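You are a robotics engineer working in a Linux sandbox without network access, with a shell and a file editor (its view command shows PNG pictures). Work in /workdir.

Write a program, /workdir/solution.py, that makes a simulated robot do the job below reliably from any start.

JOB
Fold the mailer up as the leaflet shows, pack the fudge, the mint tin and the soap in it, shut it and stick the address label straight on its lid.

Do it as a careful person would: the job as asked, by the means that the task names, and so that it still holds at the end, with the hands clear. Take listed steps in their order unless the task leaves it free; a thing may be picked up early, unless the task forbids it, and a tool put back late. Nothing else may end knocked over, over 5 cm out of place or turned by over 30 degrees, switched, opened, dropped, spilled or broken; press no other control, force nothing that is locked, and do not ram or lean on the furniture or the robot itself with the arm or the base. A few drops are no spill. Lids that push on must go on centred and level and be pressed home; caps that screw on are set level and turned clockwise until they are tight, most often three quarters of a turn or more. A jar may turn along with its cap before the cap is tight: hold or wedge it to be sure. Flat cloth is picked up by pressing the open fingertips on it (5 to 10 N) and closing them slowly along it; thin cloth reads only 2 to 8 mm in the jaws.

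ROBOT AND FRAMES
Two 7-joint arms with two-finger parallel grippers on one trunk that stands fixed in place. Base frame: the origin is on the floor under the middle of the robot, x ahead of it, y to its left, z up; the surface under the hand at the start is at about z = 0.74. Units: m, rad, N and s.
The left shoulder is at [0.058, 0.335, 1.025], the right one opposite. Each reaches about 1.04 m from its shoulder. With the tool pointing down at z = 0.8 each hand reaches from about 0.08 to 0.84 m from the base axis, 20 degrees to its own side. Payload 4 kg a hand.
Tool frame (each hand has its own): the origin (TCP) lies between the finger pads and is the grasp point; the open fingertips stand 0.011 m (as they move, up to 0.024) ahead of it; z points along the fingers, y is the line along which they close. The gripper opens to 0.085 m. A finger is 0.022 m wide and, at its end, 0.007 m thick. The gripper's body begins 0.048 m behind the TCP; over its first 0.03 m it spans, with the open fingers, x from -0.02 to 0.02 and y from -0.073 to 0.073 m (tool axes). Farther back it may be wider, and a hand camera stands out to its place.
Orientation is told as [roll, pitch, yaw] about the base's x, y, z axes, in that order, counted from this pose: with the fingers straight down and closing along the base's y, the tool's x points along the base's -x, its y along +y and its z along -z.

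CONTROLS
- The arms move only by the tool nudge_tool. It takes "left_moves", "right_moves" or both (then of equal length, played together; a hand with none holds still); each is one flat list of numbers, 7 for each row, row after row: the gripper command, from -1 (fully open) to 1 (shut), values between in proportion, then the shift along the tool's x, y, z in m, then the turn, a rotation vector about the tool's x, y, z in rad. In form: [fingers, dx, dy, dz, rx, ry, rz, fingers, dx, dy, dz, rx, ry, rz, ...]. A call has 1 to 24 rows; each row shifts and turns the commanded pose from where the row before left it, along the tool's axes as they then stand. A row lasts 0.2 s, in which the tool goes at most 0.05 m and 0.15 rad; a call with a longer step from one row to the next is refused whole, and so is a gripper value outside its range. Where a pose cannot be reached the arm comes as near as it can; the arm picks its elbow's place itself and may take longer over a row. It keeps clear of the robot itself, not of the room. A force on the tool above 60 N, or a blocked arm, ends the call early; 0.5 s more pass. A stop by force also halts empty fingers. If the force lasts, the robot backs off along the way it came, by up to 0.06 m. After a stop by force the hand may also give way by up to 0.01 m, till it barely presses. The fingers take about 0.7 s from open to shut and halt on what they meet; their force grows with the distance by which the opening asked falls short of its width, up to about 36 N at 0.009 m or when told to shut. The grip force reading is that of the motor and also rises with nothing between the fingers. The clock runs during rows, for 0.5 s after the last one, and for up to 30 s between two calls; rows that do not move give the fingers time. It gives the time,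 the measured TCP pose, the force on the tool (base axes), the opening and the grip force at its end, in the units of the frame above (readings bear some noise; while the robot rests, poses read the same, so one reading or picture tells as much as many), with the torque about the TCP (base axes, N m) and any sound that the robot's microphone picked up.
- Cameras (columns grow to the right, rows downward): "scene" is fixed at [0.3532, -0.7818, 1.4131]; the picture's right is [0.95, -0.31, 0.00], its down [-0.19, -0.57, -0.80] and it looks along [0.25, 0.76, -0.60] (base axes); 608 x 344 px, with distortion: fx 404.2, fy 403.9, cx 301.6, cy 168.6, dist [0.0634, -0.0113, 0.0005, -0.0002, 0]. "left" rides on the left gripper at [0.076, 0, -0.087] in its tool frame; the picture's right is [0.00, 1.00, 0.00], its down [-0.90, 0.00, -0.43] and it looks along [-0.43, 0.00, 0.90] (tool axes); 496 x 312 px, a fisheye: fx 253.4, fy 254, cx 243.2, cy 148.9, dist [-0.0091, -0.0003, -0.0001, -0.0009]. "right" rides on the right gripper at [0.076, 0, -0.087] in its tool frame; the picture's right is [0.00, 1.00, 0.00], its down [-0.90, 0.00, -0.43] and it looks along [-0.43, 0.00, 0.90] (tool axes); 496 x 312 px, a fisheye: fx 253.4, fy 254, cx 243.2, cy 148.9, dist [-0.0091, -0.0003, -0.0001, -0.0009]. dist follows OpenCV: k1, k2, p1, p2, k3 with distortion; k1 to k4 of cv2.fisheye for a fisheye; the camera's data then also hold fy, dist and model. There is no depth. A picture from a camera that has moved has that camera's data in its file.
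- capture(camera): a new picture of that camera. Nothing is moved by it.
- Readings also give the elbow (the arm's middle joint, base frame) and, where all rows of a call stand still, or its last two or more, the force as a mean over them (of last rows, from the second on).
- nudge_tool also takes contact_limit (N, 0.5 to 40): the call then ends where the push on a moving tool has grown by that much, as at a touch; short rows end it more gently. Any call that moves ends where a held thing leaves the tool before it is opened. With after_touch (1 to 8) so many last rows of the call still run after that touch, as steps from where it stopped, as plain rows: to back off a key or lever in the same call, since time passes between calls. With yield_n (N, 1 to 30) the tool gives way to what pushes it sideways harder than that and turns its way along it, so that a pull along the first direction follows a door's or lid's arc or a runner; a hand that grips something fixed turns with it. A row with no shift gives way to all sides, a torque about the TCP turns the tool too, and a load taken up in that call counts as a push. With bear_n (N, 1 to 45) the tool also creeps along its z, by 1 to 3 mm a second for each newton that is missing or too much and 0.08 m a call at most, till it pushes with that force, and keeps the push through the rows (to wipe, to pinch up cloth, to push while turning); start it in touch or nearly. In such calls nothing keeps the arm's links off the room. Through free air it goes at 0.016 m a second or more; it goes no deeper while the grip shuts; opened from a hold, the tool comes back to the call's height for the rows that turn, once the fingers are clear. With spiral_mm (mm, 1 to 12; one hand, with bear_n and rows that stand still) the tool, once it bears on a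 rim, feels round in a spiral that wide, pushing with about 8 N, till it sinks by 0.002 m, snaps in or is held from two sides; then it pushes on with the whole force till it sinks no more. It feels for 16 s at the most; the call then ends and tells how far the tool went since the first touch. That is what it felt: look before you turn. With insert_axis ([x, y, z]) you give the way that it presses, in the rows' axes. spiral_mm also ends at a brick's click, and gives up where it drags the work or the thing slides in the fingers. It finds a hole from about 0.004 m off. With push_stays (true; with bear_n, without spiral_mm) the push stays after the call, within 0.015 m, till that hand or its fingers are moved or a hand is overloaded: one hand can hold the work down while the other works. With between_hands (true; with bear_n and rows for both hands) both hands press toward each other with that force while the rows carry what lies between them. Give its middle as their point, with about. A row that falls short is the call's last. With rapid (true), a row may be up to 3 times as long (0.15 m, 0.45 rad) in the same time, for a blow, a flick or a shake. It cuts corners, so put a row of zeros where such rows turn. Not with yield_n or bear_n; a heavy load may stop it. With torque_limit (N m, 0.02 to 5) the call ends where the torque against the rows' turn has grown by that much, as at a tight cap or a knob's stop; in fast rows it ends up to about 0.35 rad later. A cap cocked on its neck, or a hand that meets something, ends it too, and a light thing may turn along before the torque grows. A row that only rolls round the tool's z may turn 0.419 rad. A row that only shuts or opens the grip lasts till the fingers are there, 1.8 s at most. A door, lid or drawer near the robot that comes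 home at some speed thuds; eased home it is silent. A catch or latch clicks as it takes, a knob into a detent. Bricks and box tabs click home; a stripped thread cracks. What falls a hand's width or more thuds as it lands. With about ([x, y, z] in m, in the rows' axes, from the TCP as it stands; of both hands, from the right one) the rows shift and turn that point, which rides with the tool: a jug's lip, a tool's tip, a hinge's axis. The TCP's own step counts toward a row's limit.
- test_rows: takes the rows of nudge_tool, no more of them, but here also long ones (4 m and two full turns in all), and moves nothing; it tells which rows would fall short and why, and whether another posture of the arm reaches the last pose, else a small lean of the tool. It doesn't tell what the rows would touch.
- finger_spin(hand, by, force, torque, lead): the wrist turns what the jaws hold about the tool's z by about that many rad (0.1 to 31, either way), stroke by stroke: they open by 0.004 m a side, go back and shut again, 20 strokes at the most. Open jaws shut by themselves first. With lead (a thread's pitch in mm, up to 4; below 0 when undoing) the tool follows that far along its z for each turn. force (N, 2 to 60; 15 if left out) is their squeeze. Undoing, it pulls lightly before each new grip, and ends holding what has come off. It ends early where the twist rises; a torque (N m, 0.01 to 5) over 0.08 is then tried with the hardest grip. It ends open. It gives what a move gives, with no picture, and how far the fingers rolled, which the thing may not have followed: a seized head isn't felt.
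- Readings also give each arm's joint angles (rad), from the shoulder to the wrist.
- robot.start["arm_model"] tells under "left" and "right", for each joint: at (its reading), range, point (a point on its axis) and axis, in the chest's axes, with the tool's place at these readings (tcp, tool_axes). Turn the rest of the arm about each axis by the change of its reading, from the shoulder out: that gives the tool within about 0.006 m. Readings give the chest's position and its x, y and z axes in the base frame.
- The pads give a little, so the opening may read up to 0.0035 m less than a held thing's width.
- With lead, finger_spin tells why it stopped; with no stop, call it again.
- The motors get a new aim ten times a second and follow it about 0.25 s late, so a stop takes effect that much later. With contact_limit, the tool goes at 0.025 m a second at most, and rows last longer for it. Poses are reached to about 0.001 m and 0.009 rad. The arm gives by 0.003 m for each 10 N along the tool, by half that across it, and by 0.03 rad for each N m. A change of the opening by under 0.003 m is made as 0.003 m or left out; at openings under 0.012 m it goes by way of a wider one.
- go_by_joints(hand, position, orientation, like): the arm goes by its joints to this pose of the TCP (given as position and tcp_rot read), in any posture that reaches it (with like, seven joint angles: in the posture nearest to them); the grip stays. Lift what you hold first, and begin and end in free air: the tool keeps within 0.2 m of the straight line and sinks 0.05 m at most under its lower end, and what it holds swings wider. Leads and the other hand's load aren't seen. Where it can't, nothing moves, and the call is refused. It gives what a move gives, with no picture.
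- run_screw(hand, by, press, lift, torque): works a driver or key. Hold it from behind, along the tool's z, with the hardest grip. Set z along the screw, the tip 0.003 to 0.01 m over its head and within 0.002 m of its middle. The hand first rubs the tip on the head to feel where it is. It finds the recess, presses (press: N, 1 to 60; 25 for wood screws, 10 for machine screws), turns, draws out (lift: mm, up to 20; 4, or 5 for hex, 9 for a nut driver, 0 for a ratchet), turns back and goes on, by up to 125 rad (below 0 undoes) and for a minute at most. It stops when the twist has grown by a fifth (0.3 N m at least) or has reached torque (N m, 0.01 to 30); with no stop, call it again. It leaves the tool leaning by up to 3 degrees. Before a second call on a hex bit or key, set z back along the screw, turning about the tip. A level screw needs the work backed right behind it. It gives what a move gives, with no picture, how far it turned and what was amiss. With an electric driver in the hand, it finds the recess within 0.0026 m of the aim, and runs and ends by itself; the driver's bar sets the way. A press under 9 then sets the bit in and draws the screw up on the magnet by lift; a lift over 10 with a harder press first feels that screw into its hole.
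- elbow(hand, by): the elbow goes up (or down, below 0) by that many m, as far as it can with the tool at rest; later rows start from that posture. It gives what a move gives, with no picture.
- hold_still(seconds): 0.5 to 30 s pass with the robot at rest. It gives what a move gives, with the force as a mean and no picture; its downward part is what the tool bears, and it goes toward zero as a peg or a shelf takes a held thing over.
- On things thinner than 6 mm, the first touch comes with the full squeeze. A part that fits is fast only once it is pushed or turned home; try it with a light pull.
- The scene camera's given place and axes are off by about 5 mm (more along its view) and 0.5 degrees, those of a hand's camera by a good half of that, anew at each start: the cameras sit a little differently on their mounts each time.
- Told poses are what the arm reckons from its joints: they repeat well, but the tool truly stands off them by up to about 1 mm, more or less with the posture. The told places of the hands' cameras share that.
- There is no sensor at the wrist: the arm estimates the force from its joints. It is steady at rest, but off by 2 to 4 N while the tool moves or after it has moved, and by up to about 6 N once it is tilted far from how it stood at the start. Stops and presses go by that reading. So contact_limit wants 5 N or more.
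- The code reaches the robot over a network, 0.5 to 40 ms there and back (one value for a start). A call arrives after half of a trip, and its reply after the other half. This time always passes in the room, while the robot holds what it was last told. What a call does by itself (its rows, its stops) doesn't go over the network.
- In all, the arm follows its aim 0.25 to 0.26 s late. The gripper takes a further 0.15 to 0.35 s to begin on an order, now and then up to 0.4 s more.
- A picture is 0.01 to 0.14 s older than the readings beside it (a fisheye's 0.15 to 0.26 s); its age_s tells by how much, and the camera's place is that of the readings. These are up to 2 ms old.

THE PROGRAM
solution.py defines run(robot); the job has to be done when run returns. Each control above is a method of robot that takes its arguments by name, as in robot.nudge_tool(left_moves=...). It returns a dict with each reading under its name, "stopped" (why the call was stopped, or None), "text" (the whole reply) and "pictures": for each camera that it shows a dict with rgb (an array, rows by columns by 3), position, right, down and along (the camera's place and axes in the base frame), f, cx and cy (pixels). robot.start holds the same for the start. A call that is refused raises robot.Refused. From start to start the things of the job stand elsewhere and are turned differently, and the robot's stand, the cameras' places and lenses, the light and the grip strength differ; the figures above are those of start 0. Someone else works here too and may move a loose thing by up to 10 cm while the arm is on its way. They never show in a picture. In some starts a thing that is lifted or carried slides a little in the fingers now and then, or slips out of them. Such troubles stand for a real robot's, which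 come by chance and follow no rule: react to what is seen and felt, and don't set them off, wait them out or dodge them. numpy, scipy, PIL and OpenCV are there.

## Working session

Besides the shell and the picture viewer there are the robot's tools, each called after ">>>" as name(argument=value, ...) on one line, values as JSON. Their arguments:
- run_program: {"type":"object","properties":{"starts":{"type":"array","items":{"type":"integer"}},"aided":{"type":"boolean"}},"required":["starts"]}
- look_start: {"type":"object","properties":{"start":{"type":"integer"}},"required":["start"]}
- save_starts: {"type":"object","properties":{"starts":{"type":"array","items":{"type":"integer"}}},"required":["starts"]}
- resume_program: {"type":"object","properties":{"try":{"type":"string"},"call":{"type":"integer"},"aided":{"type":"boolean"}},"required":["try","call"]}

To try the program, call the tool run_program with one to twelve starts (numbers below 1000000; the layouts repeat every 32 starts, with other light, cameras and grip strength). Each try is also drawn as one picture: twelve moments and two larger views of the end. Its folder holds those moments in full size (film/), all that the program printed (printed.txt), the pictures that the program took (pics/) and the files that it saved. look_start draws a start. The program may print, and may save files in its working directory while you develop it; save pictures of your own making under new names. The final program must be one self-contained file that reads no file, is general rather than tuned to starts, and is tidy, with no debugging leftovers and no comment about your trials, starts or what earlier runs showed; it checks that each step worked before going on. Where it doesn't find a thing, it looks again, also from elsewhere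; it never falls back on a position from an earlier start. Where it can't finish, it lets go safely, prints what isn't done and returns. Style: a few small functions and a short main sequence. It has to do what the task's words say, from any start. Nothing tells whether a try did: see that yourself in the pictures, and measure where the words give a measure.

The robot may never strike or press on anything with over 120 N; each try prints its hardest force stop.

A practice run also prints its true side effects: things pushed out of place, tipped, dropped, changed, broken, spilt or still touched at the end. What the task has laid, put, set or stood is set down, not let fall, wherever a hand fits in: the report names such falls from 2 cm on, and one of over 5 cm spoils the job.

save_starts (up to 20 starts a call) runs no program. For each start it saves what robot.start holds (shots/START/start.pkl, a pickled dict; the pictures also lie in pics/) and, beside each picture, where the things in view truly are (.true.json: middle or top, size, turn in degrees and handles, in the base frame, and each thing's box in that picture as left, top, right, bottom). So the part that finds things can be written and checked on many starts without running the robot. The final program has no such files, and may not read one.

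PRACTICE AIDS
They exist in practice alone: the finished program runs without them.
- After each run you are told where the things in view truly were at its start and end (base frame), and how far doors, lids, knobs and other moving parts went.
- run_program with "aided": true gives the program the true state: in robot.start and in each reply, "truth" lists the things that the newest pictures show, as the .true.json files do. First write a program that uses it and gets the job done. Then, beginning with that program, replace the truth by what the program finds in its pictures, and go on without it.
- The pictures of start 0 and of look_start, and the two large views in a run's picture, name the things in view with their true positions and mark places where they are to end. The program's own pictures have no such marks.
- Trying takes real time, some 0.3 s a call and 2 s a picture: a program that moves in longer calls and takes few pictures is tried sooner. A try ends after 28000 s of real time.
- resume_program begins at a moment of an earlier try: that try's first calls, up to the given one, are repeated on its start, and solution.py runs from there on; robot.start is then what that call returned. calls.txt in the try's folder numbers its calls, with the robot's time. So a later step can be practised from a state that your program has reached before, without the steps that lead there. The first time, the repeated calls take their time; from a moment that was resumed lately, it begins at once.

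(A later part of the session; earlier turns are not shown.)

```bash
cd /workdir && cat src/1_geo.py src/2_see.py src/4_lay.py
```

```text
"""Fold a mailer, pack three goods in it, shut it and label it.

Poses are 4 x 4 matrices, lengths are in m and angles in degrees. The mailer's frame lies on the
table under the middle of its base: X to its right, Y to its back, z up. A hand and the side of the
mailer that it works on are both told by a sign: LEFT or RIGHT.
"""
import contextlib
import functools
import re

import cv2
import numpy as np
from numpy.linalg import inv, norm
from scipy.ndimage import map_coordinates
from scipy.spatial.transform import Rotation

LEFT, RIGHT, FRONT, BACK = -1, 1, -1, 1
HANDS = {LEFT: 'left', RIGHT: 'right'}
TABLE = 0.74
CARD = 0.0025
GOODS = {'mint tin': (0.080, 0.048), 'soap': (0.074, 0.046), 'fudge': (0.110, 0.054)}
GOODS_HEIGHT = 0.016
ROUNDING = 0.0017  # by how much their rounded edges make the goods look smaller
LABEL, FEEDER_HEIGHT = (0.076, 0.100), 0.0758


class Failed(Exception):
    """A step of the job could not be done."""


class Slipped(Failed):
    """What a hand carried has left its fingers."""


# ---------------------------------------------------------------- geometry

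def sin(a):
    return np.sin(np.radians(a))


def cos(a):
    return np.cos(np.radians(a))


def frame(rotation=np.eye(3), place=(0, 0, 0)):
    pose = np.eye(4)
    pose[:3, :3], pose[:3, 3] = rotation, place
    return pose


def shift(x=0, y=0, z=0):
    return frame(place=(x, y, z))


def turn(axis, a):
    return frame(cv2.Rodrigues(np.radians(a) * np.eye(3)['xyz'.index(axis)])[0])


def fold(a):
    return turn('y', -a)


def point(pose, x=0, y=0, z=0):
    return (pose @ [x, y, z, 1])[:3]


def on_table(x, y, yaw=-90, **_):
    """A frame on the table. At -90 degrees its Y points away from the robot."""
    return shift(x, y, TABLE) @ turn('z', yaw)


def twist(a, b):
    return Rotation.from_matrix(a[:3, :3].T @ b[:3, :3]).as_rotvec()


def blend(a, b, t):
    return frame(a[:3, :3] @ cv2.Rodrigues(t * twist(a, b))[0], point(a) + t * (point(b) - point(a)))


def wrap(a, low=-180, period=360):
    return (a - low) % period + low


# ---------------------------------------------------------------- the things' shapes

def wall_hinge(end):
    return shift(0, end * 0.059, CARD / 2) @ turn('z', end * 90)


def side_hinge(side):
    return shift(side * 0.0983, 0, CARD / 2) @ turn('z', 90 - side * 90)


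def ear_hinge(side, end, wall):
    return wall_hinge(end) @ fold(wall) @ shift(0, -side * end * 0.095) @ turn('z', -side * end * 90)


def plates(name, state):
    """A thing as plates (frame, outline in mm, thickness); state holds the mailer's crease angles."""
    def strip(length, half, start=0):
        return (start, -half), (length, -half), (length, half), (start, half)

    def crease(*key):
        return fold(state.get(key, 0))

    if name != 'mailer':
        size = LABEL if name == 'label' else np.subtract(GOODS[name], ROUNDING)
        z, thick = (FEEDER_HEIGHT, 0) if name == 'label' else (GOODS_HEIGHT / 2, GOODS_HEIGHT)
        return [(shift(z=z + state.get('z', 0)), strip(500 * size[0], 500 * size[1], -500 * size[0]), thick)]
    ear = (0, 2), (49, 2.5), (53, 6), (53, 50.5), (29, 64.5), (0, 66)
    wing = (0, 2.5), (9, 4.5), (22, 10.5), (35, 20.5), (46, 33), (59, 52), (59, 87), (0, 108)
    flap = (0, -81.5), (42, -81.5), (56, -75.5), (62, -61.5), (62, 61.5), (56, 75.5), (42, 81.5), (0, 81.5)
    lid = wall_hinge(BACK) @ crease('wall', BACK) @ shift(0.069) @ crease('lid')
    parts = [(shift(z=CARD / 2), strip(98.3, 59, -98.3)), (lid, strip(114.7, 87)),
             (lid @ shift(0.1147) @ crease('flap'), flap)]
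    for s in (-1, 1):
        outer = side_hinge(s) @ crease('outer', s)
        top = outer @ shift(0.069) @ crease('top', s)
        parts += [(wall_hinge(s) @ crease('wall', s), strip(68.5 + s / 2, 95)), (outer, strip(69, 59)),
                  (top, strip(6.9, 55.5)), (top @ shift(0.0069) @ crease('inner', s), strip(65.3, 53)),
                  (lid @ shift(0, -s * 0.087) @ turn('z', -s * 90) @ crease('wing', s), [(x, s * y) for x, y in wing])]
        parts += [(ear_hinge(s, end, state.get(('wall', end), 0)) @ crease('ear', s, end),
                   [(x, s * end * y) for x, y in ear]) for end in (FRONT, BACK)]
    return [(pose, outline, CARD) for pose, outline in parts]


@functools.lru_cache(None)
def rim(outline, thick):
    """Points along a plate's edge, on both faces."""
    corners = np.array(outline) / 1000
    edge = np.vstack([np.linspace(a, b, int(norm(b - a) / 0.004) + 1, endpoint=False)
                      for a, b in zip(corners, np.roll(corners, -1, 0))])
    return np.array([(x, y, z, 1) for z in (-thick / 2, thick / 2) for x, y in edge])


def rims(name, state):
    """The edge points of all of a thing's plates in the base frame, and where each plate's points end."""
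    place = on_table(state['x'], state['y'], state['yaw'])
    each = [rim(tuple(outline), thick) @ (place @ pose)[:3].T for pose, outline, thick in plates(name, state)]
    return np.vstack(each), np.cumsum([len(points) for points in each])[:-1]


# ---------------------------------------------------------------- seeing

ZOOM = 2
# Ranges of hue and saturation and the least brightness, in a picture balanced so that the table is grey.
COLOURS = {'table': [((0, 360), (0, 0.13), 0.3), ((180, 240), (0, 0.45), 0.25)],
           'mailer': [((36, 55), (0.62, 1), 0.5), ((12, 40), (0.86, 1), 0.15), ((39.5, 62), (0.47, 1), 1.3)],
           'mint tin': [((70, 155), (0.2, 1), 0.2), ((50, 70), (0.18, 0.42), 1.2)],
           'soap': [((248, 350), (0.19, 1), 0.25)],
           'fudge': [((-10, 15), (0.45, 1), 0.25)],
           'label': [((0, 60), (0.1, 0.45), 1.45)]}


def distance_to(mask):
    return cv2.distanceTransform(np.uint8(~mask), cv2.DIST_L2, 5)


def blobs(mask):
    """The mask's connected patches, largest first."""
    _, labels, stats, _ = cv2.connectedComponentsWithStats(np.uint8(mask), connectivity=4)
    return [labels == i + 1 for i in np.argsort(-stats[1:, cv2.CC_STAT_AREA])[:12]]


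def largest(mask):
    return (blobs(mask) or [mask > 0])[0]


class View:
    """A hand camera's picture. mounts holds how far each camera sits off its told place."""

    def __init__(self, hand, picture, mounts):
        self.hand, self.picture, self.mounts = hand, picture, mounts
        self.told = frame(np.array([picture[k] for k in ('right', 'down', 'along')]).T, picture['position'])
        rgb = cv2.resize(cv2.GaussianBlur(np.float32(picture['rgb']), (0, 0), 0.6), None, fx=ZOOM, fy=ZOOM)
        r, g, b = cv2.split(rgb)
        blue = (b > np.maximum(1.08 * r, g)) & (b > 40) & (b < 2.5 * r)
        table = np.median(rgb[blue], 0) if blue.any() else 150
        self.hue, self.sat, self.light = cv2.split(cv2.cvtColor(rgb / table, cv2.COLOR_RGB2HSV))

    def mask(self, name):
        return np.any([(wrap(self.hue, hue[0]) <= hue[1]) & (sat[0] <= self.sat) & (self.sat <= sat[1])
                       & (self.light > light) for hue, sat, light in COLOURS[name]], 0)

    def sides(self, name):
        """+1 where the picture shows the thing, -1 where it shows what lies behind it, 0 where it can't tell."""
        thing, behind = self.mask(name), True
        if name != 'label':
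            tint, reach = self.sat * self.light, np.ones((9, 9))
            peak = cv2.dilate(tint * thing, reach)
            thing, behind = thing | (peak > 0) & (tint > peak / 2), cv2.dilate(np.uint8(self.mask('table')), reach)
        return np.where(cv2.morphologyEx(np.uint8(thing), cv2.MORPH_CLOSE, np.ones((5, 5))), 1, -np.int8(behind))

    def pixels(self, points, trial=()):
        mounts = {**self.mounts, **dict(trial)}
        off = np.array([mounts.get((kind, self.hand, i), 0.0) for kind in ('offset', 'tilt') for i in range(3)])
        camera = self.told @ frame(cv2.Rodrigues(np.radians(off[3:]))[0], off[:3])
        x, y, z = ((points - point(camera)) @ camera[:3, :3]).T
        p, r = self.picture, np.hypot(x, y) + 1e-9
        angle = np.minimum(np.arctan2(r, z), 1.4)
        scale = angle * np.polyval([*p['dist'][::-1], 1], angle ** 2) / r
        return (np.stack([p['f'] * x * scale + p['cx'], p['fy'] * y * scale + p['cy']], 1) + 0.5) * ZOOM - 0.5

    def sample(self, image, points, trial=(), order=0):
        return map_coordinates(image, self.pixels(points, trial).T[::-1], order=order)

    def draw(self, points, ends, trial=()):
        image = np.zeros(self.hue.shape, np.uint8)
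        for plate in np.split(np.int32(np.round(self.pixels(points, trial) * 16)), ends):
            cv2.fillConvexPoly(image, cv2.convexHull(plate), 1, shift=4)
        return image


def coverage(views, name):
    """A function that tells how well the thing, in a given state, covers its colour and nothing else."""
    sides = [np.float32(view.sides(name)) for view in views]

    def score(state):
        shape = rims(name, state)
        return sum(cv2.sumElems(cv2.copyTo(side, view.draw(*shape)))[0] for view, side in zip(views, sides))
    return score


def fit(views, name, state, spread):
    """Lay the thing's outline on its outline in the views. spread tells how unsure each free value is.

    The new state's agreement is the share of the visible outline that matches."""
    keys, scale = list(spread), np.array(list(spread.values()))
    start, x = np.array([state.get(key, 0) for key in keys]), np.zeros(len(keys) + len(views))
    sides = [view.sides(name) for view in views]
    near = [(distance_to(side > 0), distance_to(side < 0)) for side in sides]
    fields = [cv2.GaussianBlur(a - b, (0, 0), 1) / ZOOM for a, b in near]
    visible = [distance_to((side == 0) & (a + b > 6 * ZOOM)) > abs(a - b) for side, (a, b) in zip(sides, near)]

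    def trial(x):
        return {**state, **dict(zip(keys, start + x[:len(keys)] * scale))}

    def misses(x, chosen):
        points = rims(name, trial(x))[0]
        return np.concatenate([view.sample(field, points[on], trial(x), 1) + 0.3 * swell
                               for view, field, on, swell in zip(views, fields, chosen, x[len(keys):])])

    for slack in (8, 5, 3, 2, 1.5, 1, 0.7, 0.7, 0.7):
        points, ends = rims(name, trial(x))
        inner = [cv2.erode(cv2.dilate(view.draw(points, ends, trial(x)), np.ones((7, 7))), np.ones((9, 9)))
                 for view in views]
        chosen = [view.sample(seen & (core == 0), points, trial(x)) for view, seen, core in zip(views, visible, inner)]
        miss = misses(x, chosen)
        if len(miss) < 20:
            return {**state, 'agreement': 0}
        slope = np.array([(misses(x + 0.02 * unit, chosen) - miss) / 0.02 for unit in np.eye(len(x))])
        weighted = slope * 0.2 / (1 + (miss / slack) ** 2) ** 2
        x -= np.linalg.solve(weighted @ slope.T + np.eye(len(x)), weighted @ miss + x)
    return {**trial(x), 'agreement': np.mean(abs(miss) < 3)}


GRID = np.mgrid[0.2:1.2:0.004, -0.8:0.9:0.004].transpose(1, 2, 0)
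PLACE = {'x': 0.02, 'y': 0.02, 'yaw': 5}


def from_above(views, name, z=0):
    """Which cells of GRID, at this height over the table, show the thing's colour in any of the views."""
    cells = np.c_[GRID.reshape(-1, 2), np.full(GRID.size // 2, TABLE + z)]
    return np.any([view.sample(view.mask(name), cells) for view in views], 0).reshape(GRID.shape[:2])


def table_top(views):
    """The cells of GRID where the table is seen."""
    blue = from_above(views, 'table')
    return blue & largest(cv2.medianBlur(np.uint8(blue | from_above(views, 'mailer')), 9))


def track(views, name, state, creases=()):
    """The state near this one, with new angles for these creases, that fits the views best."""
    score, expected, steps = coverage(views, name), state, np.linspace(-1, 1, 15)
    moves = {'x': 0.03 * steps, 'y': 0.03 * steps, 'yaw': np.r_[10 * steps, 84 * steps if name in GOODS else []]}
    for key in [*moves, *creases] * 2:
        now, doubt = (state[key], 0) if key in moves else (expected.get(key, 0), 8)
        values = now + moves[key] if key in moves else [now, *range(0, 126, 5)]
        state = max(({**state, key: v} for v in values), key=lambda s: score(s) - doubt * abs(s[key] - now))
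    return fit(views, name, state, {**PLACE, **dict.fromkeys(creases, 8)})


def best(states, least=0.82):
    """The state that agrees best with its views, or None if none agrees well enough."""
    log('   best', [round(float(s['agreement']), 2) for s in states if s]) if not any(s and s['agreement'] > 0.9 for s in states) else 0  # DEV
    return max((s for s in states if s and s['agreement'] > least), key=lambda s: s['agreement'], default=None)


def find(views, name, state=()):
    """Find a thing anywhere on the table. None if it isn't seen."""
    table, found = GRID[table_top(views)], []
    z, most = {'mailer': (0, 1e5), 'label': (FEEDER_HEIGHT, 700)}.get(name, (GOODS_HEIGHT, 800))
    for blob in blobs(cv2.medianBlur(np.uint8(from_above(views, name, z)), 5))[:1 if name == 'mailer' else None]:
        middle = GRID[blob].mean(0)
        if 60 < blob.sum() < most and np.all((table < middle).any(0) & (table > middle).any(0)):
            places = {yaw: point(on_table(*middle, yaw), 0, -0.05 * (name == 'mailer')) for yaw in range(-180, 180, 6)}
            guess = max((dict(state, x=p[0], y=p[1], yaw=yaw) for yaw, p in places.items()), key=coverage(views, name))
            found.append(track(views, name, guess))
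    return best(found)


# ---------------------------------------------------------------- laying the work out

MIDDLE, RADIUS = shift(y=0.05), 0.275  # of the circle round the flat blank
GRIPS = {name: tip(z=0.0055, lean_y=12 if name == 'fudge' else -18, opening=GOODS[name][1]) for name in GOODS}


def locate(bot, name, hand):
    """Look for a thing from above, then from other places."""
    for y in (0.3, 0.42, 0.16):
        bot.go(hand, overview(hand, y))
        found = find(bot.views(hand), name)
        if found:
            return found
    raise Failed(f'the {name} is not seen')


def calibrate(bot):
    """See the flat blank from several sides, to learn its place and how the cameras sit on the hands."""
    mounts = {(kind, hand, i): spread for kind, spread in (('offset', 0.003), ('tilt', 0.4))
              for hand in HANDS for i in range(3)}
    for _ in range(3):
        bot.move({hand: [OPEN, overview(hand)] for hand in HANDS})
        views = bot.views()
        bot.mailer = find(views, 'mailer') or locate(bot, 'mailer', LEFT)
        middle = on_table(*point(bot.box @ MIDDLE)[:2])
        tour = {h: [middle @ tip(h * 0.2, -0.06, 0.2, 0, h * 20), middle @ tip(h * 0.2, 0, 0.24, -h * 90, h * 35),
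                    middle @ tip(h * 0.14, 0, 0.22, -h * 180, h * 10, -20)] for h in HANDS}
        for stop in range(3):
            bot.move({hand: [tour[hand][stop]] for hand in HANDS})
            views += bot.views()
        bot.move({hand: [tour[hand][1], overview(hand)] for hand in HANDS})
        state = fit(views, 'mailer', bot.mailer, {**PLACE, **mounts})
        log('   calibrate', state['agreement'], np.array([state[k] * (1000 if k[0] == 'offset' else 1) for k in mounts]))  # DEV
        if state['agreement'] > 0.85:
            bot.mounts.update({key: state.pop(key) for key in mounts})
            bot.mailer = state
            return views
    raise Failed('the blank could not be measured')


def plan(bot, views):
    """Choose where the mailer is worked on: clear of the table's edge, the leaflet and the feeder."""
    label = find(views[1:2], 'label') or locate(bot, 'label', RIGHT)
    label['yaw'] = wrap(label['yaw'], -180, 180)
    bot.feeder = max(point(on_table(**label), x, y)[1] for x in (-0.06, 0.06) for y in (-0.026, 0.092))
    y = max(0.03, bot.feeder + 0.375)
    top = table_top(views)
    bot.edge, bot.end = np.percentile(GRID[top, 0], 0.5), np.percentile(GRID[top, 1], 99.5)
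    behind = (GRID[..., 0] > bot.edge + 0.3) & (abs(GRID[..., 1] - y) < 0.2) & ~top & ~from_above(views, 'mailer')
    leaflet = GRID[largest(cv2.morphologyEx(np.uint8(behind), cv2.MORPH_OPEN, np.ones((4, 4))))]
    room = np.min(leaflet[:, 0] - np.sqrt(RADIUS ** 2 - (leaflet[:, 1] - y) ** 2), initial=1) - 0.055
    flat = min(np.clip(bot.edge + 0.07, 0.49, 0.555), room)
    bot.flat_place, bot.far_place, bot.place = (
        on_table(x, y, -91.5 + 50 * y) for x in (flat, max(0.57, bot.edge + 0.115), max(0.515, bot.edge + 0.05)))
    bot.packing_place = on_table(max(0.53, bot.edge + 0.06), 0.02)
    log('   plan', np.array([bot.edge, bot.end, room, bot.feeder, y]) * 1000)  # DEV


def leeway(bot, spots):
    """How far spots on the table lie from where the blank and the left hand will pass."""
    beside = spots[:, 1] - point(bot.packing_place)[1] - 0.19
    if ('top', RIGHT) in bot.mailer:
        return beside
    way = np.linspace(point(bot.box @ MIDDLE), point(bot.flat_place @ MIDDLE), 10)[:, None, :2]
    return np.min([norm(spots - way, axis=2).min(0) - RADIUS, norm(spots - point(bot.place, -0.28)[:2], axis=1) - 0.06,
                   beside], 0)


def bearing(state):
    """The direction from the left shoulder to a thing."""
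    return np.degrees(np.arctan2(state['y'] - SHOULDER[1], state['x'] - SHOULDER[0]))


def grip(name, state):
    """The left hand's pose for the grip with which one of the goods is packed. None if it is out of reach."""
    least = np.clip(bearing(state) - 10, -5, 25)
    for spin in sorted(wrap(state['yaw'] + half, least) for half in (0, 180)):
        pose = on_table(state['x'], state['y'], spin - 90) @ GRIPS[name]
        if spin < least + 255 and 0.27 < stretch(LEFT, pose) < 0.715:
            return pose
    return None


def far_grip(name, state):
    """The pose for a grip that reaches farther. None if it would lean so that one finger passes over the good."""
    place = on_table(state['x'], state['y'], wrap(state['yaw'], 20, 180) - 90)
    pose = leaning(LEFT, place @ tip(z=0.0065, opening=GOODS[name][1]))
    return pose if abs(pose[2, 1]) < sin(7) else None


def rake(bot, name, state):
    """Draw one of the goods a little toward the shoulder, with the fingertips behind it."""
    outward = on_table(state['x'], state['y'], bearing(state) - 90)
    behind = np.max((rims(name, state)[0] - point(outward)) @ outward[:3, 1]) + 0.025
    above, start, end = (leaning(LEFT, outward @ tip(0, y, z, 180, opening=0.03))
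                         for y, z in ((behind, 0.07), (behind, 0.01), (-0.015, 0.008)))
    bot.go(LEFT, 0.03, above, above, start)
    bot.go(LEFT, end, step=0.015)
    bot.go(LEFT, above)


def squeeze(bot, name):
    """Shut the fingers on a good. They feel their way to the fudge's carton, which a full squeeze would crush."""
    width = GOODS[name][1]
    for short in np.arange(0.0007 if name == 'fudge' else 0.002, 0.0032, 0.00015):
        bot.go(LEFT, width + 0.004, width - short)
        log('   squeeze', name, short * 1000, bot.read(LEFT, 'grip_force'))  # DEV
        if bot.read(LEFT, 'grip_force') > 1.25:
            return True
    return False


def pick(bot, name, choose):
    """Take one of the goods with the left hand and lift it just over the others. Returns where it lay, or None."""
    state = locate(bot, name, LEFT)
    for height in (0.12, 0.035, 0.025):
        pose = choose(name, state) if state else None
        if pose is None:
            return None
        bot.go(LEFT, GOODS[name][1] + 0.018, up(pose, height))
        if height > 0.03:
            state = best([track(bot.views(LEFT), name, state)], 0.45)
    bot.go(LEFT, pose, step=0.01)
    if not squeeze(bot, name):
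        bot.go(LEFT, GOODS[name][1] + 0.018, up(pose, 0.1))
        return None
    bot.taken = {LEFT: pose}
    bot.go(LEFT, up(pose, 0.019), step=0.01)
    return state


def set_down(bot, pose, opening):
    bot.go(LEFT, pose, step=0.008)
    bot.taken = {}
    bot.go(LEFT, opening)


def gap(spots, name, state):
    """How far spots on the table lie from one of the goods."""
    own = (spots - [state['x'], state['y']]) @ on_table(**state)[:2, :2]
    return np.max(abs(own) - np.divide(GOODS[name], 2), 1)


def free_spot(bot, name, state, others):
    """The nearest spot for one of the goods that is within reach, on the table and clear of all else."""
    def slack(spots):
        return np.min([leeway(bot, spots), spots[:, 0] - bot.edge, bot.end - spots[:, 1]]
                      + [gap(spots, *other) - 0.025 for other in others.items()], 0)

    here, spots = np.array([state['x'], state['y']]), GRID[::3, ::3].reshape(-1, 2)
    spots = spots[abs(norm(spots - SHOULDER[:2], axis=1) - 0.51) < 0.155]
    room = np.min([slack(spots + p - here) for p in rims(name, state)[0][:, :2]], 0)
    if room.max() < 0.005:
        raise Failed(f'there is no room for the {name}')
    return min(spots[room >= min(room.max(), 0.025)],
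               key=lambda p: (grip(name, dict(state, x=p[0], y=p[1])) is None, norm(p - here)))


def put_aside(bot, name, others):
    with contextlib.suppress(Slipped):
        state = pick(bot, name, far_grip)
        if not state:
            return
        x, y = free_spot(bot, name, state, others)
        there = shift(x - state['x'], y - state['y']) @ bot.taken[LEFT]
        bot.go(LEFT, up(there, 0.019), step=0.025)
        set_down(bot, there, GOODS[name][1] + 0.018)
    bot.go(LEFT, up(bot.aim[LEFT], 0.1))


def make_room(bot, names, wanted=None):
    """See to it that these goods lie out of the way, and that the wanted one lies within reach."""
    for _ in range(16):
        bot.go(LEFT, overview(LEFT))
        views = bot.views(LEFT)
        goods = {name: find(views, name) or locate(bot, name, LEFT) for name in names}
        log('   goods', goods)  # DEV
        amiss = [name for name, state in goods.items()
                 if leeway(bot, rims(name, state)[0][:, :2]).min() < 0 or name == wanted and grip(name, state) is None]
        if not amiss:
            return
        name = max(amiss, key=lambda name: goods[name]['y'])
        state = goods.pop(name)
        if far_grip(name, state) is None:
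            rake(bot, name, state)
        else:
            put_aside(bot, name, goods)
    raise Failed('the goods are in the way')


def slide(bot, goal, *creases):
    """Slide and turn the mailer to a place, under a fingertip of each hand. The right one keeps off the feeder."""
    for _ in range(14):
        now, to = bot.box @ MIDDLE, goal @ MIDDLE
        angle = np.degrees(twist(now, to)[2])
        if norm(point(bot.box) - point(goal)) < 0.012 and abs(angle) < 3:
            return
        angle = 0 if norm(point(now) - point(to)) > 0.04 and abs(angle) > 10 else np.clip(1.6 * angle, -70, 70)
        to = frame((now @ turn('z', angle))[:3, :3], point(to))
        across = on_table(*point(bot.box, 0, 0.005)[:2], -90 - angle / 2)
        out = {LEFT: -0.12, RIGHT: np.clip(point(across)[1] - bot.feeder - 0.105, 0.04, 0.12)}
        tips = {h: on_table(*point(across, out[h])[:2]) @ tip(0, 0, 2 * CARD, 0, h * 15, -12) for h in HANDS}
        bot.move({hand: [SHUT, back(tips[hand], 0.12), back(tips[hand], 0.01)] for hand in HANDS})
        bot.move({hand: [up(tips[hand], -0.003)] for hand in HANDS}, step=0.005)
        count = int(2 + abs(angle) / 8)
        bot.move({hand: [shift(*point(blend(now, to, t) @ inv(now) @ across, out[hand]) - point(across, out[hand]))
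                         @ bot.aim[hand] for t in np.linspace(0, 1.08, count)[1:]] for hand in HANDS}, step=0.025)
        bot.move({hand: [back(bot.aim[hand], 0.12)] for hand in HANDS})
        bot.look(*creases)
    raise Failed('the mailer does not slide into place')


def lay_out(bot):
    for hand in HANDS:
        bot.home(hand)
    plan(bot, calibrate(bot))
    make_room(bot, GOODS)
    mark('room')  # DEV
    bot.look()
    slide(bot, bot.flat_place)
```

```bash
cd /workdir && cat src/5_fold.py src/6_pack.py src/7_shut.py
```

```text
# ---------------------------------------------------------------- folding the tray

SET = 8  # seconds for which a crease is held bent past its angle, since card springs back
PRESS = 47  # N with which tabs are pressed home
WALLS = ('wall', FRONT), ('wall', BACK)
EARS = [('ear', side, end) for side in HANDS for end in (FRONT, BACK)]


def hold(bot, hand, pose, opening, push=0.012):
    """Press on the card that the fingertips touch at this pose."""
    bot.go(hand, opening, up(pose, 0.1), up(pose, 0.012))
    bot.go(hand, up(pose, -push), step=0.006)


def let_go(bot, hand):
    """Open, if shut on card, and draw the hand back along its fingers."""
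    if 0.001 < bot.read(hand, 'opening') < 0.025:
        bot.go(hand, 0.04)
    bot.go(hand, back(bot.aim[hand], 0.1))


def lift_edge(bot, hand, hinge, along, length, spin):
    """Feel for the table beside a flat panel, then bend the panel up by rubbing the fingertip up its edge."""
    def at(a, r):
        return hinge @ tip(r * cos(a) + 0.0075, along, r * sin(a) - 0.0022, spin)

    start = at(0, length + 0.008)
    bot.go(hand, SHUT, up(start, 0.1), up(start, 0.01))
    bot.go(hand, up(start, -0.003), step=0.004)
    log('   felt', (point(bot.pose(hand)) - point(start))[2] * 1000)  # DEV
    hinge = up(hinge, (point(bot.pose(hand)) - point(start))[2] - 0.001)
    arc = np.degrees(np.r_[0, 0, np.arange(0.01, length * 1.5, 0.015)] / length)
    bot.go(hand, at(0, length + 0.008), at(0, length),
           *[at(a, length - np.interp(a, [20, 70], [0.007, 0.004])) for a in (*arc, 90)])
    bot.go(hand, at(75, length), at(60, length + 0.02))


def push_over(bot, hand, at, radius, way_in, angle):
    """Get a fingertip under a lifted panel and push it over. at(d, z) is d outside the hinge and z high."""
    def arc(start, stop):
        return [at(radius * cos(a), radius * sin(a) + 0.002) for a in np.linspace(start, stop, 6)]

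    bot.go(hand, up(at(*way_in[0]), 0.06), at(*way_in[0]))
    bot.go(hand, *[at(*p) for p in way_in[1:]], at(0, radius + 0.002), step=0.015)
    bot.go(hand, *arc(100, angle))
    bot.wait(SET)
    bot.go(hand, *arc(angle - 12, 80), at(0.02, 0.11))


def lift_ear(bot, end):
    """Bend a wall's left ear up a little, as a handle."""
    box, ear = bot.box, ('ear', LEFT, end)
    way = [box @ tip(-0.22, 0, 0.2, 90), box @ tip(-0.17, end * 0.088, 0.12, 180)]
    bot.go(LEFT, SHUT, *way)
    hold(bot, RIGHT, box @ tip(0, end * 0.088, 0.0055, 0, 25), SHUT)
    lift_edge(bot, LEFT, box @ ear_hinge(LEFT, end, 0), -end * 0.029, 0.053, 0)
    bot.go(LEFT, *way[::-1])
    let_go(bot, RIGHT)
    bot.mailer[ear] = 40
    bot.look(ear)
    return bot.mailer[ear] > 25


def raise_wall(bot, end):
    """Pinch the lifted ear and swing its wall up and over."""
    def at(a):
        plate = ear_hinge(LEFT, end, a) @ fold(np.interp(a, [0, 80, 100, 147], [45, 0, -3, -18]))
        pinch = shift(0.016, -end * 0.038) @ turn('z', -end * 22) @ fold(90) @ turn('z', -end * 90)
        return back(box @ plate @ pinch, tip_ahead(SHUT))

    box, ear, now = bot.box, ('ear', LEFT, end), bot.mailer.get(('wall', end), 0)
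    clear = box @ tip(-0.24, 0, 0.2, 90, -20)
    bot.go(LEFT, 0.025, clear, back(at(now), 0.06))
    bot.go(LEFT, at(now), step=0.015)
    bot.go(LEFT, SHUT)
    bot.go(LEFT, *map(at, np.linspace(now, 146, 19)[1:]))
    bot.wait(SET)
    bot.go(LEFT, *map(at, np.linspace(134, 82, 9)))
    bot.go(LEFT, 0.04)
    bot.go(LEFT, back(at(82), 0.06), clear)
    bot.mailer.update({('wall', end): 80, ear: 5})
    bot.look(('wall', end), ear)
    return bot.mailer['wall', end] > 73


def fold_ears(bot, side):
    """Sweep the two ears of one side inward, while the other hand holds the base."""
    def at(end, a, r=0.042):
        x, y, _ = point(ear_hinge(side, end, 85) @ fold(a), r, 0, -0.009)
        heading = turn('z', -side * end * np.interp(a, [0, 150], [-15, 25]))
        spin = -side * np.interp(a, [0, 60], [20, 0]) * (end == BACK)
        z = np.interp(a, [0, 90], [0.012, 0.02])
        return box @ shift(x, y, z) @ heading @ tip(0, 0, 0, spin, side * (47 + 5 * end))

    box, ears = bot.box, [('ear', side, FRONT), ('ear', side, BACK)]
    hold(bot, -side, box @ tip(0.04 if side == LEFT else -0.025, -0.005, 0.005, 0, 0, -12, 0.04), 0.04)
    for ear in ears:
        if bot.mailer.get(ear, 0) < 70:
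            start = at(ear[2], -45, 0.05)
            bot.go(side, SHUT, up(back(start, 0.08), 0.04))
            bot.go(side, start, start, *[at(ear[2], a) for a in range(-20, 161, 10)])
            bot.wait(SET)
            bot.go(side, *[at(ear[2], a) for a in range(130, 69, -20)], back(at(ear[2], 70), 0.12))
            bot.mailer[ear] = 90
    bot.park(side)
    bot.go(-side, up(bot.aim[-side], 0.12))
    bot.look(*WALLS, *ears)
    return all(bot.mailer[ear] > 70 for ear in ears)


def pull_upright(bot, end):
    """Pull a wall that leans out upright by its left ear."""
    def at(a):
        return (bot.box @ wall_hinge(end) @ fold(a - 90) @ inv(wall_hinge(end))
                @ tip(-0.095, end * 0.022, 0.04, 0, 0, -15 if end == BACK else 10))

    now = bot.mailer['wall', end]
    bot.go(LEFT, 0.04, back(at(now), 0.08), back(at(now), 0.05), back(at(now), 0.05), at(now))
    bot.go(LEFT, SHUT)
    bot.go(LEFT, *map(at, np.linspace(now, 94, 6)))
    bot.wait(1)
    bot.go(LEFT, 0.04)
    bot.go(LEFT, back(at(94), 0.08))
    bot.mailer['wall', end] = 82
    bot.look(*WALLS, *EARS)
    return bot.mailer['wall', end] > 73


def clamp(bot, side):
    """Hold the mailer by what stands on one side: its finished wall, or its two ears."""
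    def at(z, y=0.008):
        return bot.box @ tip(side * 0.095, y, z, 0, 0, -25)

    bot.go(side, 0.04, at(0.13, -0.02), at(0.09, -0.01), at(0.09, -0.01), at(0.022))
    bot.go(side, SHUT)
    bot.go(side, at(0.018), step=0.005)


def bend_inner(bot, side):
    """Crease a side's inner wall so that it stands up."""
    box, inner = bot.box, ('inner', side)
    if bot.mailer.get(inner, 0) < 25:
        lift_edge(bot, side, box @ side_hinge(side) @ shift(0.0759), 0, 0.0653, 90 * side - 90)
    push_over(bot, side, lambda d, z: box @ tip(side * (0.1817 + d), 0, z, 0, side * 15), 0.04,
              [(0.075, 0.015), (0.06, 0.015), (0.045, 0.022), (0.025, 0.036)], 170)
    bot.mailer[inner] = 90
    bot.look(*WALLS, inner, hands=[side])
    return bot.mailer[inner] > 65


def lift_outer(bot, side):
    """Lift a side's outer wall by the inner one, far enough for a finger to get under it."""
    def at(outer, inner, r=0.042):
        x, _, z = point(side_hinge(side) @ fold(outer) @ shift(0.0759) @ fold(inner), r)
        return bot.box @ tip(x, -0.01, z, 0, -side * (outer + inner - 90))

    bot.go(side, 0.05, at(0, 90, 0.092), at(0, 90, 0.092), at(0, 90))
    bot.go(side, SHUT)
    bot.go(side, *[at(a, 90 - 0.58 * a) for a in range(4, 49, 4)])
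    bot.go(side, 0.045)
    bot.go(side, bot.box @ tip(side * 0.125, -0.01, 0.14))
    bot.mailer['outer', side] = 25
    bot.look(*WALLS, ('outer', side), ('inner', side), hands=[side])
    return bot.mailer['outer', side] > 10


def roll_in(bot, side):
    """Raise the outer wall with one finger, roll the inner wall in with the other and press its tabs home."""
    def outside(x, z, opening, lean=0):
        y = np.interp(z, [0.02, 0.05], [0.012, 0]) * (lean == 0)
        return (box @ tip(side * (0.0995 + x), y, z, 0, side * lean, lean / 3 - 20, opening)
                @ shift(y=side * opening / 2))

    def under(a, opening):
        return outside(0.064 * cos(a), 0.06 * sin(a), opening, 60)

    def inside(x, z, opening=0.019):
        return box @ tip(side * x, 0.012, z, 0, -side * 4, -24, opening) @ shift(y=-side * opening / 2)

    box = bot.box
    bot.go(side, OPEN, *[outside(x, z, OPEN, 60) for x, z in ((0.14, 0.11), (0.125, 0.013), (0.11, 0.013))])
    bot.go(side, under(13, OPEN), step=0.02)
    bot.go(side, *[under(a, OPEN) for a in range(20, 61, 10)])
    bot.go(side, 0.036, *[under(60, opening) for opening in (OPEN, 0.06, 0.036)])
    bot.go(side, *[under(a, 0.036) for a in (70, 80, 90)])
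    bot.go(side, *[outside(0, 0.05 + lean / 6000, 0.036, lean) for lean in range(55, -1, -5)])
    bot.go(side, outside(0, 0.04, 0.036), outside(0, 0.022, 0.036), step=0.008)
    bot.go(side, SHUT, *[outside(0, 0.022, opening) for opening in np.linspace(0.036, 0.009, 5)])
    bot.wait(4)
    bot.go(side, 0.019, inside(0.092, 0.02))
    bot.go(side, inside(0.1, 0.02))
    bot.go(side, inside(0.1, 0.003), 0.013, step=0.004)
    for z in np.arange(0, -0.025, -0.003):
        if norm(bot.read(side, 'ft_force')) < PRESS:
            bot.go(side, inside(0.1, z))
    bot.wait(3)
    bot.go(side, inside(0.091, 0.02))
    bot.go(side, 0.04)
    bot.go(side, inside(0.075, 0.12, 0.04))
    bot.mailer.update({(crease, side): 90 for crease in ('outer', 'top', 'inner')})
    bot.look(('wall', BACK), ('outer', side), hands=[side])
    return 'click' in bot.heard and bot.mailer['outer', side] > 60


def until(step, bot, *args, tries=3):
    """Repeat a step until its own check finds it done."""
    if not any(step(bot, *args) for _ in range(tries)):
        raise Failed(f"{step.__name__.replace('_', ' ')} did not work")
    mark(step.__name__ + str(args))  # DEV


def fold_side(bot, side):
    clamp(bot, -side)
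    bot.look(*WALLS, hands=[side])
    bot.heard = ''
    for step in (bend_inner, lift_outer, roll_in):
        until(step, bot, side)
    if side == LEFT:  # pressing the other ears down draws the front and back walls in against the finished side
        bot.go(RIGHT, up(bot.aim[RIGHT], -0.018), bot.aim[RIGHT], step=0.003)
    else:
        bot.go(LEFT, up(bot.packing_place @ inv(bot.box) @ bot.aim[LEFT], 0.003), step=0.012)
        bot.mailer.update(x=point(bot.packing_place)[0], y=point(bot.packing_place)[1], yaw=-90)
    let_go(bot, -side)
    bot.look(*WALLS, ('outer', side))


def fold_tray(bot):
    for end, next_place in ((BACK, bot.far_place), (FRONT, bot.place)):
        until(lift_ear, bot, end)
        until(raise_wall, bot, end)
        slide(bot, next_place, *WALLS)
    for side in HANDS:
        until(fold_ears, bot, side)
    for end in (BACK, FRONT):
        until(pull_upright, bot, end)
    for side in HANDS:
        fold_side(bot, side)
        mark('side')  # DEV



# ---------------------------------------------------------------- packing

SLOTS = {'mint tin': shift(0, 0.007, CARD), 'soap': shift(0, 0.007, CARD + GOODS_HEIGHT),
         'fudge': shift(0, 0.004, CARD + 2 * GOODS_HEIGHT + 0.0047) @ turn('x', 10) @ turn('z', 90)}


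def check_held(bot, name):
    """See that the left hand still holds the good."""
    top = bot.aim[LEFT] @ inv(GRIPS[name]) @ shift(z=GOODS_HEIGHT)
    view, = bot.views(LEFT)
    seen = view.sample(view.mask(name), np.array([point(top, 0.3 * y, y) for y in np.linspace(-0.03, 0.03, 30)]))
    log('   in hand', name, seen.mean(), point(top) * 1000, [(t['centre'], t['tilt']) for n, t in TR.items() if name in n])  # DEV
    if seen.mean() < 0.2 and bot.read(LEFT, 'grip_force') < 1:
        bot.taken = {}
        raise Slipped(f'the {name} is not in the hand')


def pack(bot, name):
    """Lay one of the goods on the stack in the mailer: the hand has no room to put them side by side."""
    make_room(bot, list(SLOTS)[list(SLOTS).index(name):], name)
    beside = bot.box @ shift(-0.27, -0.03, 0.019) @ turn('z', 90 * (name == 'fudge')) @ GRIPS[name]
    with contextlib.suppress(Slipped):
        if not pick(bot, name, grip):
            return False
        bot.go(LEFT, beside, up(beside, 0.075), step=0.025)
        bot.look(hands=[RIGHT])
        check_held(bot, name)
        goal = SLOTS[name] @ GRIPS[name]
        over = [bot.box @ shift(0, -0.2 * z, z) @ goal for z in (0.1 - point(SLOTS[name])[2], 0.015)]
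        bot.go(LEFT, *over, step=0.02)
        set_down(bot, bot.box @ goal, GOODS[name][1] + 0.007)
    bot.go(LEFT, back(bot.aim[LEFT], 0.12))
    seen = GRID[from_above(bot.views(LEFT), name, point(SLOTS[name])[2] + GOODS_HEIGHT)]
    bot.go(LEFT, up(beside, 0.13))
    inside = abs((seen - point(bot.box)[:2]) @ bot.box[:2, :2]) < [0.09, 0.06]
    log('   inside', inside.all(1).sum(), len(seen))  # DEV
    return inside.all(1).sum() > 60


def pack_goods(bot):
    for name in SLOTS:
        until(pack, bot, name, tries=8)


# ---------------------------------------------------------------- shutting the lid

LID, FLAP, WINGS = ('lid',), ('flap',), [('wing', side) for side in HANDS]
LID_HINGE, LID_TOP = shift(0, 0.059, 0.07025), 0.0715


def fold_flap(bot):
    """Pinch the flap from the left and roll it forward."""
    def at(a):
        return box @ LID_HINGE @ shift(z=0.1147) @ turn('x', a) @ tip(-0.05, 0, 0.026, 90, -68)

    box, now = bot.box, bot.mailer.get(FLAP, 0)
    clear = box @ tip(-0.24, 0, 0.24, 90, -30)
    bot.go(LEFT, 0.04, clear, back(at(now), 0.08), back(at(now), 0.08), at(now))
    bot.go(LEFT, SHUT)
    bot.go(LEFT, *map(at, np.linspace(now, 105, 15)[1:]))
    bot.wait(SET)
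    bot.go(LEFT, *map(at, range(96, 71, -8)))
    bot.go(LEFT, 0.04)
    bot.go(LEFT, back(at(72), 0.12), back(at(0), 0.12), clear)
    bot.mailer[FLAP] = 62
    bot.look(LID, FLAP, hands=[LEFT])
    return bot.mailer[FLAP] > 50


def fold_wing(bot, side):
    """Sweep one of the lid's wings forward and in."""
    def at(a):
        x, y = 0.087 + 0.045 * cos(a) + 0.009 * sin(a), 0.059 - 0.045 * sin(a) + 0.011 * cos(a)
        heading = turn('z', -side * np.interp(a, [0, 150], [-5, 40]))
        return box @ shift(side * x, y, 0.125) @ heading @ tip(lean_x=side * 60)

    box = bot.box
    bot.go(side, SHUT, back(at(-30), 0.08))
    bot.go(side, at(-30), *map(at, range(-30, 171, 10)))
    bot.wait(SET)
    bot.go(side, *map(at, range(130, 69, -20)), back(at(70), 0.1))
    bot.mailer['wing', side] = 90
    bot.look(LID, ('wing', side), hands=[side])
    return bot.mailer['wing', side] > 80


def clamp_front(bot):
    """Hold the mailer by its front wall, with the left hand."""
    pose = bot.box @ tip(-0.04, -0.059, 0.035, 90, -25)
    bot.go(LEFT, 0.03, back(pose, 0.12), back(pose, 0.06), back(pose, 0.06), pose)
    bot.go(LEFT, SHUT)
    bot.go(LEFT, up(pose, -0.004), step=0.005)


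def shut_lid(bot):
    """Keep the flap tucked in between the open fingers while they swing the lid down, then press it home."""
    def on_flap(a):
        _, y, z = point(LID_HINGE @ shift(z=0.1147) @ turn('x', a), 0, CARD / 2, 0.04)
        return box @ tip(-0.015, y + gap / 2 + 0.0075 * (a < 90), z, 90, opening=gap)

    def astride(a):
        lid, slope = min(a, 45), min(a, 45) + 38
        r = (gap - CARD / 2 * (sin(slope) + 1 / cos(lid))) / (cos(slope) + sin(slope) * sin(lid) / cos(lid))
        _, y, z = point(turn('x', lid) @ shift(z=0.1147) @ turn('x', 128), 0, CARD / 2, r)
        return box @ LID_HINGE @ turn('x', a - lid) @ tip(-0.015, y + gap / 2, z, 90, opening=gap)

    def on_lid(a, opening=0.072):
        _, y, z = point(LID_HINGE @ turn('x', a), 0, CARD / 2, 0.058)
        return box @ tip(-0.015, y, z, 90, 0, np.interp(a, [70, 78], [-25, 0]), opening) @ shift(y=opening / 2)

    box, gap = bot.box, 0.045
    rim_top = box @ tip(0.1, -0.005, 0.07, 90, 30, opening=0.06)
    bot.move({LEFT: [gap, up(bot.perch(LEFT), 0.03), up(on_flap(60), 0.04)],
              RIGHT: [0.06, box @ tip(0.24, -0.03, 0.2, 90, 10), back(rim_top, 0.055), up(rim_top, 0.01)]})
    bot.go(RIGHT, up(rim_top, -0.012), step=0.005)
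    bot.go(LEFT, *map(on_flap, range(60, 101, 10)), astride(10))
    bot.go(LEFT, *map(astride, np.linspace(13, 70, 20)), step=0.01)
    for a, opening in np.linspace((70, gap), (78, 0.072), 7)[1:]:
        bot.go(LEFT, opening, on_lid(a, opening))
    bot.go(LEFT, *map(on_lid, range(80, 91, 2)), up(on_lid(90), -0.01), step=0.005)
    bot.wait(SET)
    bot.move({LEFT: [up(on_lid(90), 0.1)], RIGHT: [back(rim_top, 0.1), box @ tip(0.24, -0.03, 0.2, 90, 10)]})
    bot.mailer.update({LID: 90, FLAP: 90})
    bot.look(LID)
    return bot.mailer[LID] > 84


def shut_mailer(bot):
    clamp(bot, RIGHT)
    bot.look(LID, hands=[LEFT])
    until(fold_flap, bot)
    until(fold_wing, bot, LEFT)
    let_go(bot, RIGHT)
    bot.look(LID, FLAP, *WINGS)
    clamp_front(bot)
    bot.look(LID, hands=[RIGHT])
    until(fold_wing, bot, RIGHT)
    let_go(bot, LEFT)
    bot.look(LID, FLAP, *WINGS)
    mark('wings')  # DEV
    until(shut_lid, bot, tries=1)
```

```bash
cd /workdir && ls runs | tail -20; ls runs/085_start409; ls runs/085_start409/pics | tail -20; tail -40 runs/085_start409/calls.txt | cut -c1-250; cat last.py; cat mk2; cat hook.py
```

```text
084_start318
084_start319
084_start323
084_start328
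084_start333
084_start342
085_start400
085_start401
085_start402
085_start403
085_start404
085_start405
085_start406
085_start407
085_start408
085_start409
085_start410
085_start411
086_start407
087_start407
calls.txt
film
film.png
pics
printed.txt
solution.py
567_left.json
567_left.png
568_right.json
568_right.png
571_right.json
571_right.png
574_right.json
574_right.png
577_right.json
577_right.png
580_right.json
580_right.png
586_right.json
586_right.png
589_left.json
589_left.png
596_left.json
596_left.png
611_left.json
611_left.png
523 927.5 s hold_still
524 927.6 s capture
525 931.3 s nudge_tool
526 932.3 s hold_still
527 932.3 s capture
528 933.9 s nudge_tool
529 935.0 s nudge_tool
530 936.7 s nudge_tool
531 942.0 s nudge_tool
532 943.0 s hold_still
533 943.0 s capture
534 943.8 s nudge_tool
535 944.8 s hold_still
536 944.9 s capture
537 948.3 s nudge_tool
538 951.8 s nudge_tool
539 957.5 s nudge_tool
540 959.8 s nudge_tool
541 960.8 s hold_still
542 960.8 s capture
543 964.6 s nudge_tool
544 967.0 s nudge_tool
545 968.8 s nudge_tool
546 970.8 s nudge_tool
547 975.9 s nudge_tool
548 977.1 s nudge_tool
549 977.8 s nudge_tool
550 979.3 s nudge_tool
551 980.6 s nudge_tool
552 982.1 s nudge_tool
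553 983.6 s nudge_tool
554 985.1 s nudge_tool
555 988.8 s nudge_tool
556 989.9 s hold_still
557 989.9 s capture
558 991.1 s nudge_tool
559 992.2 s nudge_tool
560 997.6 s nudge_tool
561 999.7 s nudge_tool
562 1001.4 s nudge_tool
"""last.py RUN N [SKIP]: sheet of the last N pictures that a run took"""
import sys,glob,cv2,numpy as np
F=sorted(glob.glob(f'runs/{sys.argv[1]}/pics/*.png')); n=int(sys.argv[2]); k=int(sys.argv[3]) if len(sys.argv)>3 else 0; F=F[len(F)-n-k:len(F)-k]
I=[cv2.putText(cv2.resize(cv2.imread(f),(496,312)),f.split('/')[-1],(3,16),0,.55,(0,0,255),2) for f in F]
while len(I)%3: I.append(I[0]*0)
cv2.imwrite('v/a.png',np.vstack([np.hstack(I[i:i+3]) for i in range(0,len(I),3)]))
#!/usr/bin/env python3
"""mk2 [final] [resume=TRY:CALL] [extra.py ...]"""
import sys,glob
s=''.join(open(f).read() for f in sorted(glob.glob('/workdir/src/[0-9]_*.py')))
if 'final' in sys.argv: s=''.join(l for l in s.splitlines(True) if not l.rstrip().endswith('# DEV')).rstrip()+'\n'
else:
    R=[]
    for a in sys.argv[1:]:
        if a.startswith('resume='): t,c=a[7:].split(':'); R.append(open(f'/workdir/runs/{t}/state{c}.pkl','rb').read())
        else: s+=open(a).read()
    s+=f'\nRESUME = {R!r}\n'+open('/workdir/hook.py').read()
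open('/workdir/solution.py','w').write(s); compile(s,'solution.py','exec'); print(s.count('\n'),'lines')

# ======================================================== DEV
import sys, time, pickle, traceback
np.set_printoptions(precision=1, suppress=True, linewidth=200)
LOG = open('log.txt', 'w'); MOV = open('moves.txt', 'w'); SHOTS = []; TR = {}; SEEN = {}; CALLS = [0]
def short(v):
    if isinstance(v, dict): return '{' + ' '.join(f'{k}:{short(x)}' for k, x in v.items()) + '}'
    return f'{v:.4g}' if isinstance(v, float) else str(v)
def log(*a):
    for f in (LOG, MOV): print(*map(short, a), file=f, flush=True)
KEY = {'front wall': ('wall', -1), 'back wall': ('wall', 1), 'lid': ('lid',), 'tuck flap': ('flap',)}
for _s, _n in HANDS.items():
    KEY.update({f'{_n} front ear': ('ear', _s, -1), f'{_n} back ear': ('ear', _s, 1), f'{_n} outer wall': ('outer', _s), f'{_n} wall top': ('top', _s), f'{_n} inner wall': ('inner', _s), f'{_n} lid wing': ('wing', _s)})
def nm(k): return {('wall', -1): 'F', ('wall', 1): 'B', ('lid',): 'Lid', ('flap',): 'T'}.get(k) or 'L R'[k[1] + 1] + ('f b'[k[2] + 1] if len(k) > 2 else '') + k[0][0]
class Spy:
    def __init__(s, robot): s.r = robot; s.start = robot.start; s.Refused = robot.Refused; s.told = {}; s.t = 0
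    def __getattr__(s, name):
        def call(**k):
            r = getattr(s.r, name)(**k); CALLS[0] += 1; s.t = r.get('time_s', s.t)
            T = {t['name']: t for t in r.get('truth', [])}; TR.update(T)
            if name != 'capture': SEEN.clear()
            SEEN.update(T)
            f = sys._getframe(1); w = []
            while f and len(w) < 2:
                if f.f_code.co_name not in ('play', 'move', 'go', 'wait', 'views', '<lambda>', 'look2'): w.append(f'{f.f_code.co_name}:{f.f_lineno}')
                f = f.f_back
            if name == 'capture':
                SHOTS.append(dict(r['pictures'][k['camera']], truth=r.get('truth'), cam=k['camera'], t=s.t, call=CALLS[0], where=w[0])); return r
            o = f"{CALLS[0]} {'<'.join(w)} t{s.t:.0f}"
            for h, n in HANDS.items():
                if n + '_moves' in k or k.get('hand') == n:
                    o += f" {n[0]}:e" + ','.join(f'{v:.0f}' for v in (r[n + '_position'] - point(BOT.aim[h])) * 1000) + ' F' + ','.join(f'{v:.0f}' for v in r[n + '_ft_force']) + f" w{r[n + '_opening'] * 1000:.0f} g{r[n + '_grip_force']:.0f}"
                    o += ' J' + ','.join(f'{v:.1f}' for v in r[n + '_joint angles'])
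            if 'mailer' in T:
                m = T['mailer']; v = (*m['centre'][:2], m['yaw'], m['tilt'])
                if v != s.told.get('m'): o += f' | {v}'; s.told['m'] = v
            for n, t in T.items():
                if 'now' in t and abs(t['now'] - s.told.get(n, 0)) > (0.05 if 'roll_in' in w[0] else 0.9): o += f" {nm(KEY[n[7:]])}={t['now']:.{int('roll_in' in w[0])}f}"; s.told[n] = t['now']
            print(o, file=MOV, flush=True)
            for l in r['text'].split('\n'):
                if not l.startswith(('time_s', 'left_', 'right_', 'chest', 'left joints allow', 'right joints allow')): log(f'   >> {CALLS[0]}', w[0], l[:200])
            return r
        return call
_look = Bot.look
def look2(s, *creases, **k):
    try: return _look(s, *creases, **k)
    finally:
        m = s.mailer; o = f"  look {CALLS[0]} t{s.robot.t:.0f} ({m['x'] * 1000:.0f},{m['y'] * 1000:.0f},{wrap(m['yaw']):.1f}) q{m['agreement']:.2f}"
        if 'mailer' in SEEN: t = SEEN['mailer']; o += f" err {(m['x'] - t['centre'][0]) * 1000:.1f},{(m['y'] - t['centre'][1]) * 1000:.1f},{wrap(m['yaw'] - t['yaw']):.1f}"
        true = {KEY[n[7:]]: t['now'] for n, t in SEEN.items() if 'now' in t}
        log(o, *[f"{nm(c)}={m.get(c, 0):.0f}" + (f'/{true[c]:.0f}' if c in true else '') for c in creases])
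        for p in SHOTS[-len(k.get('hands', HANDS)):]: p.update(state=dict(m), creases=creases)
Bot.look = look2
_init = Bot.__init__
def init2(s, robot):
    global BOT
    BOT = s; _init(s, Spy(robot))
    if RESUME: s.__dict__.update(min(map(pickle.loads, RESUME), key=lambda d: sum(norm(d['aim'][h] - s.aim[h]) * 0.05 + norm(point(d['aim'][h] - s.aim[h])) for h in HANDS))); CALLS[0] = s.calls
Bot.__init__ = init2
def mark(name):
    BOT.calls = CALLS[0]; log(f'== {name} call {CALLS[0]} t{BOT.robot.t:.0f}')
    pickle.dump({k: v for k, v in BOT.__dict__.items() if k not in ('robot', 'reading')}, open(f'state{CALLS[0]}.pkl', 'wb'))
_run = run
def run(robot):
    t0 = time.time()
    try: _run(robot)
    except Exception: log('EXC', *[f'{f.name}:{f.lineno}' for f in traceback.extract_tb(sys.exc_info()[2])], repr(sys.exc_info()[1]))
    finally: mark('end'); pickle.dump((SHOTS, BOT.mounts), open('shots2.pkl', 'wb')); log('real', time.time() - t0)
```

```bash
cd /workdir && python3 last.py 085_start409 6; cat runs/085_start409/printed.txt; ls runs/085_start409/film; cat x1.py; cat ed.py; cat solution.py | head -40
```

```text
Stopped: the label is not stuck on straight. Not done: label mailer
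00_0s.png
01_46s.png
02_84s.png
03_123s.png
04_175s.png
05_250s.png
06_310s.png
07_441s.png
08_616s.png
09_766s.png
10_900s.png
11_1001s.png


def STEPS():
    def one(bot): pick(bot, 'soap', grip)
    return [one]
def sub(f,old,new):
    p=[x for x in __import__('glob').glob('/workdir/src/*.py') if f in x][0]; s=open(p).read(); assert s.count(old)==1,(f,old,s.count(old)); open(p,'w').write(s.replace(old,new))
def between(f,a,b,new):
    p=[x for x in __import__('glob').glob('/workdir/src/*.py') if f in x][0]; s=open(p).read(); i=s.index(a); j=s.index(b,i) if b else len(s); open(p,'w').write(s[:i]+new+s[j:])
"""Fold a mailer, pack three goods in it, shut it and label it.

Poses are 4 x 4 matrices, lengths are in m and angles in degrees. The mailer's frame lies on the
table under the middle of its base: X to its right, Y to its back, z up. A hand and the side of the
mailer that it works on are both told by a sign: LEFT or RIGHT.
"""
import contextlib
import functools
import re

import cv2
import numpy as np
from numpy.linalg import inv, norm
from scipy.ndimage import map_coordinates
from scipy.spatial.transform import Rotation

LEFT, RIGHT, FRONT, BACK = -1, 1, -1, 1
HANDS = {LEFT: 'left', RIGHT: 'right'}
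TABLE = 0.74
CARD = 0.0025
GOODS = {'mint tin': (0.080, 0.048), 'soap': (0.074, 0.046), 'fudge': (0.110, 0.054)}
GOODS_HEIGHT = 0.016
ROUNDING = 0.0017  # by how much their rounded edges make the goods look smaller
LABEL, FEEDER_HEIGHT = (0.076, 0.100), 0.0758


class Failed(Exception):
    """A step of the job could not be done."""


class Slipped(Failed):
    """What a hand carried has left its fingers."""


# ---------------------------------------------------------------- geometry

def sin(a):
    return np.sin(np.radians(a))
```

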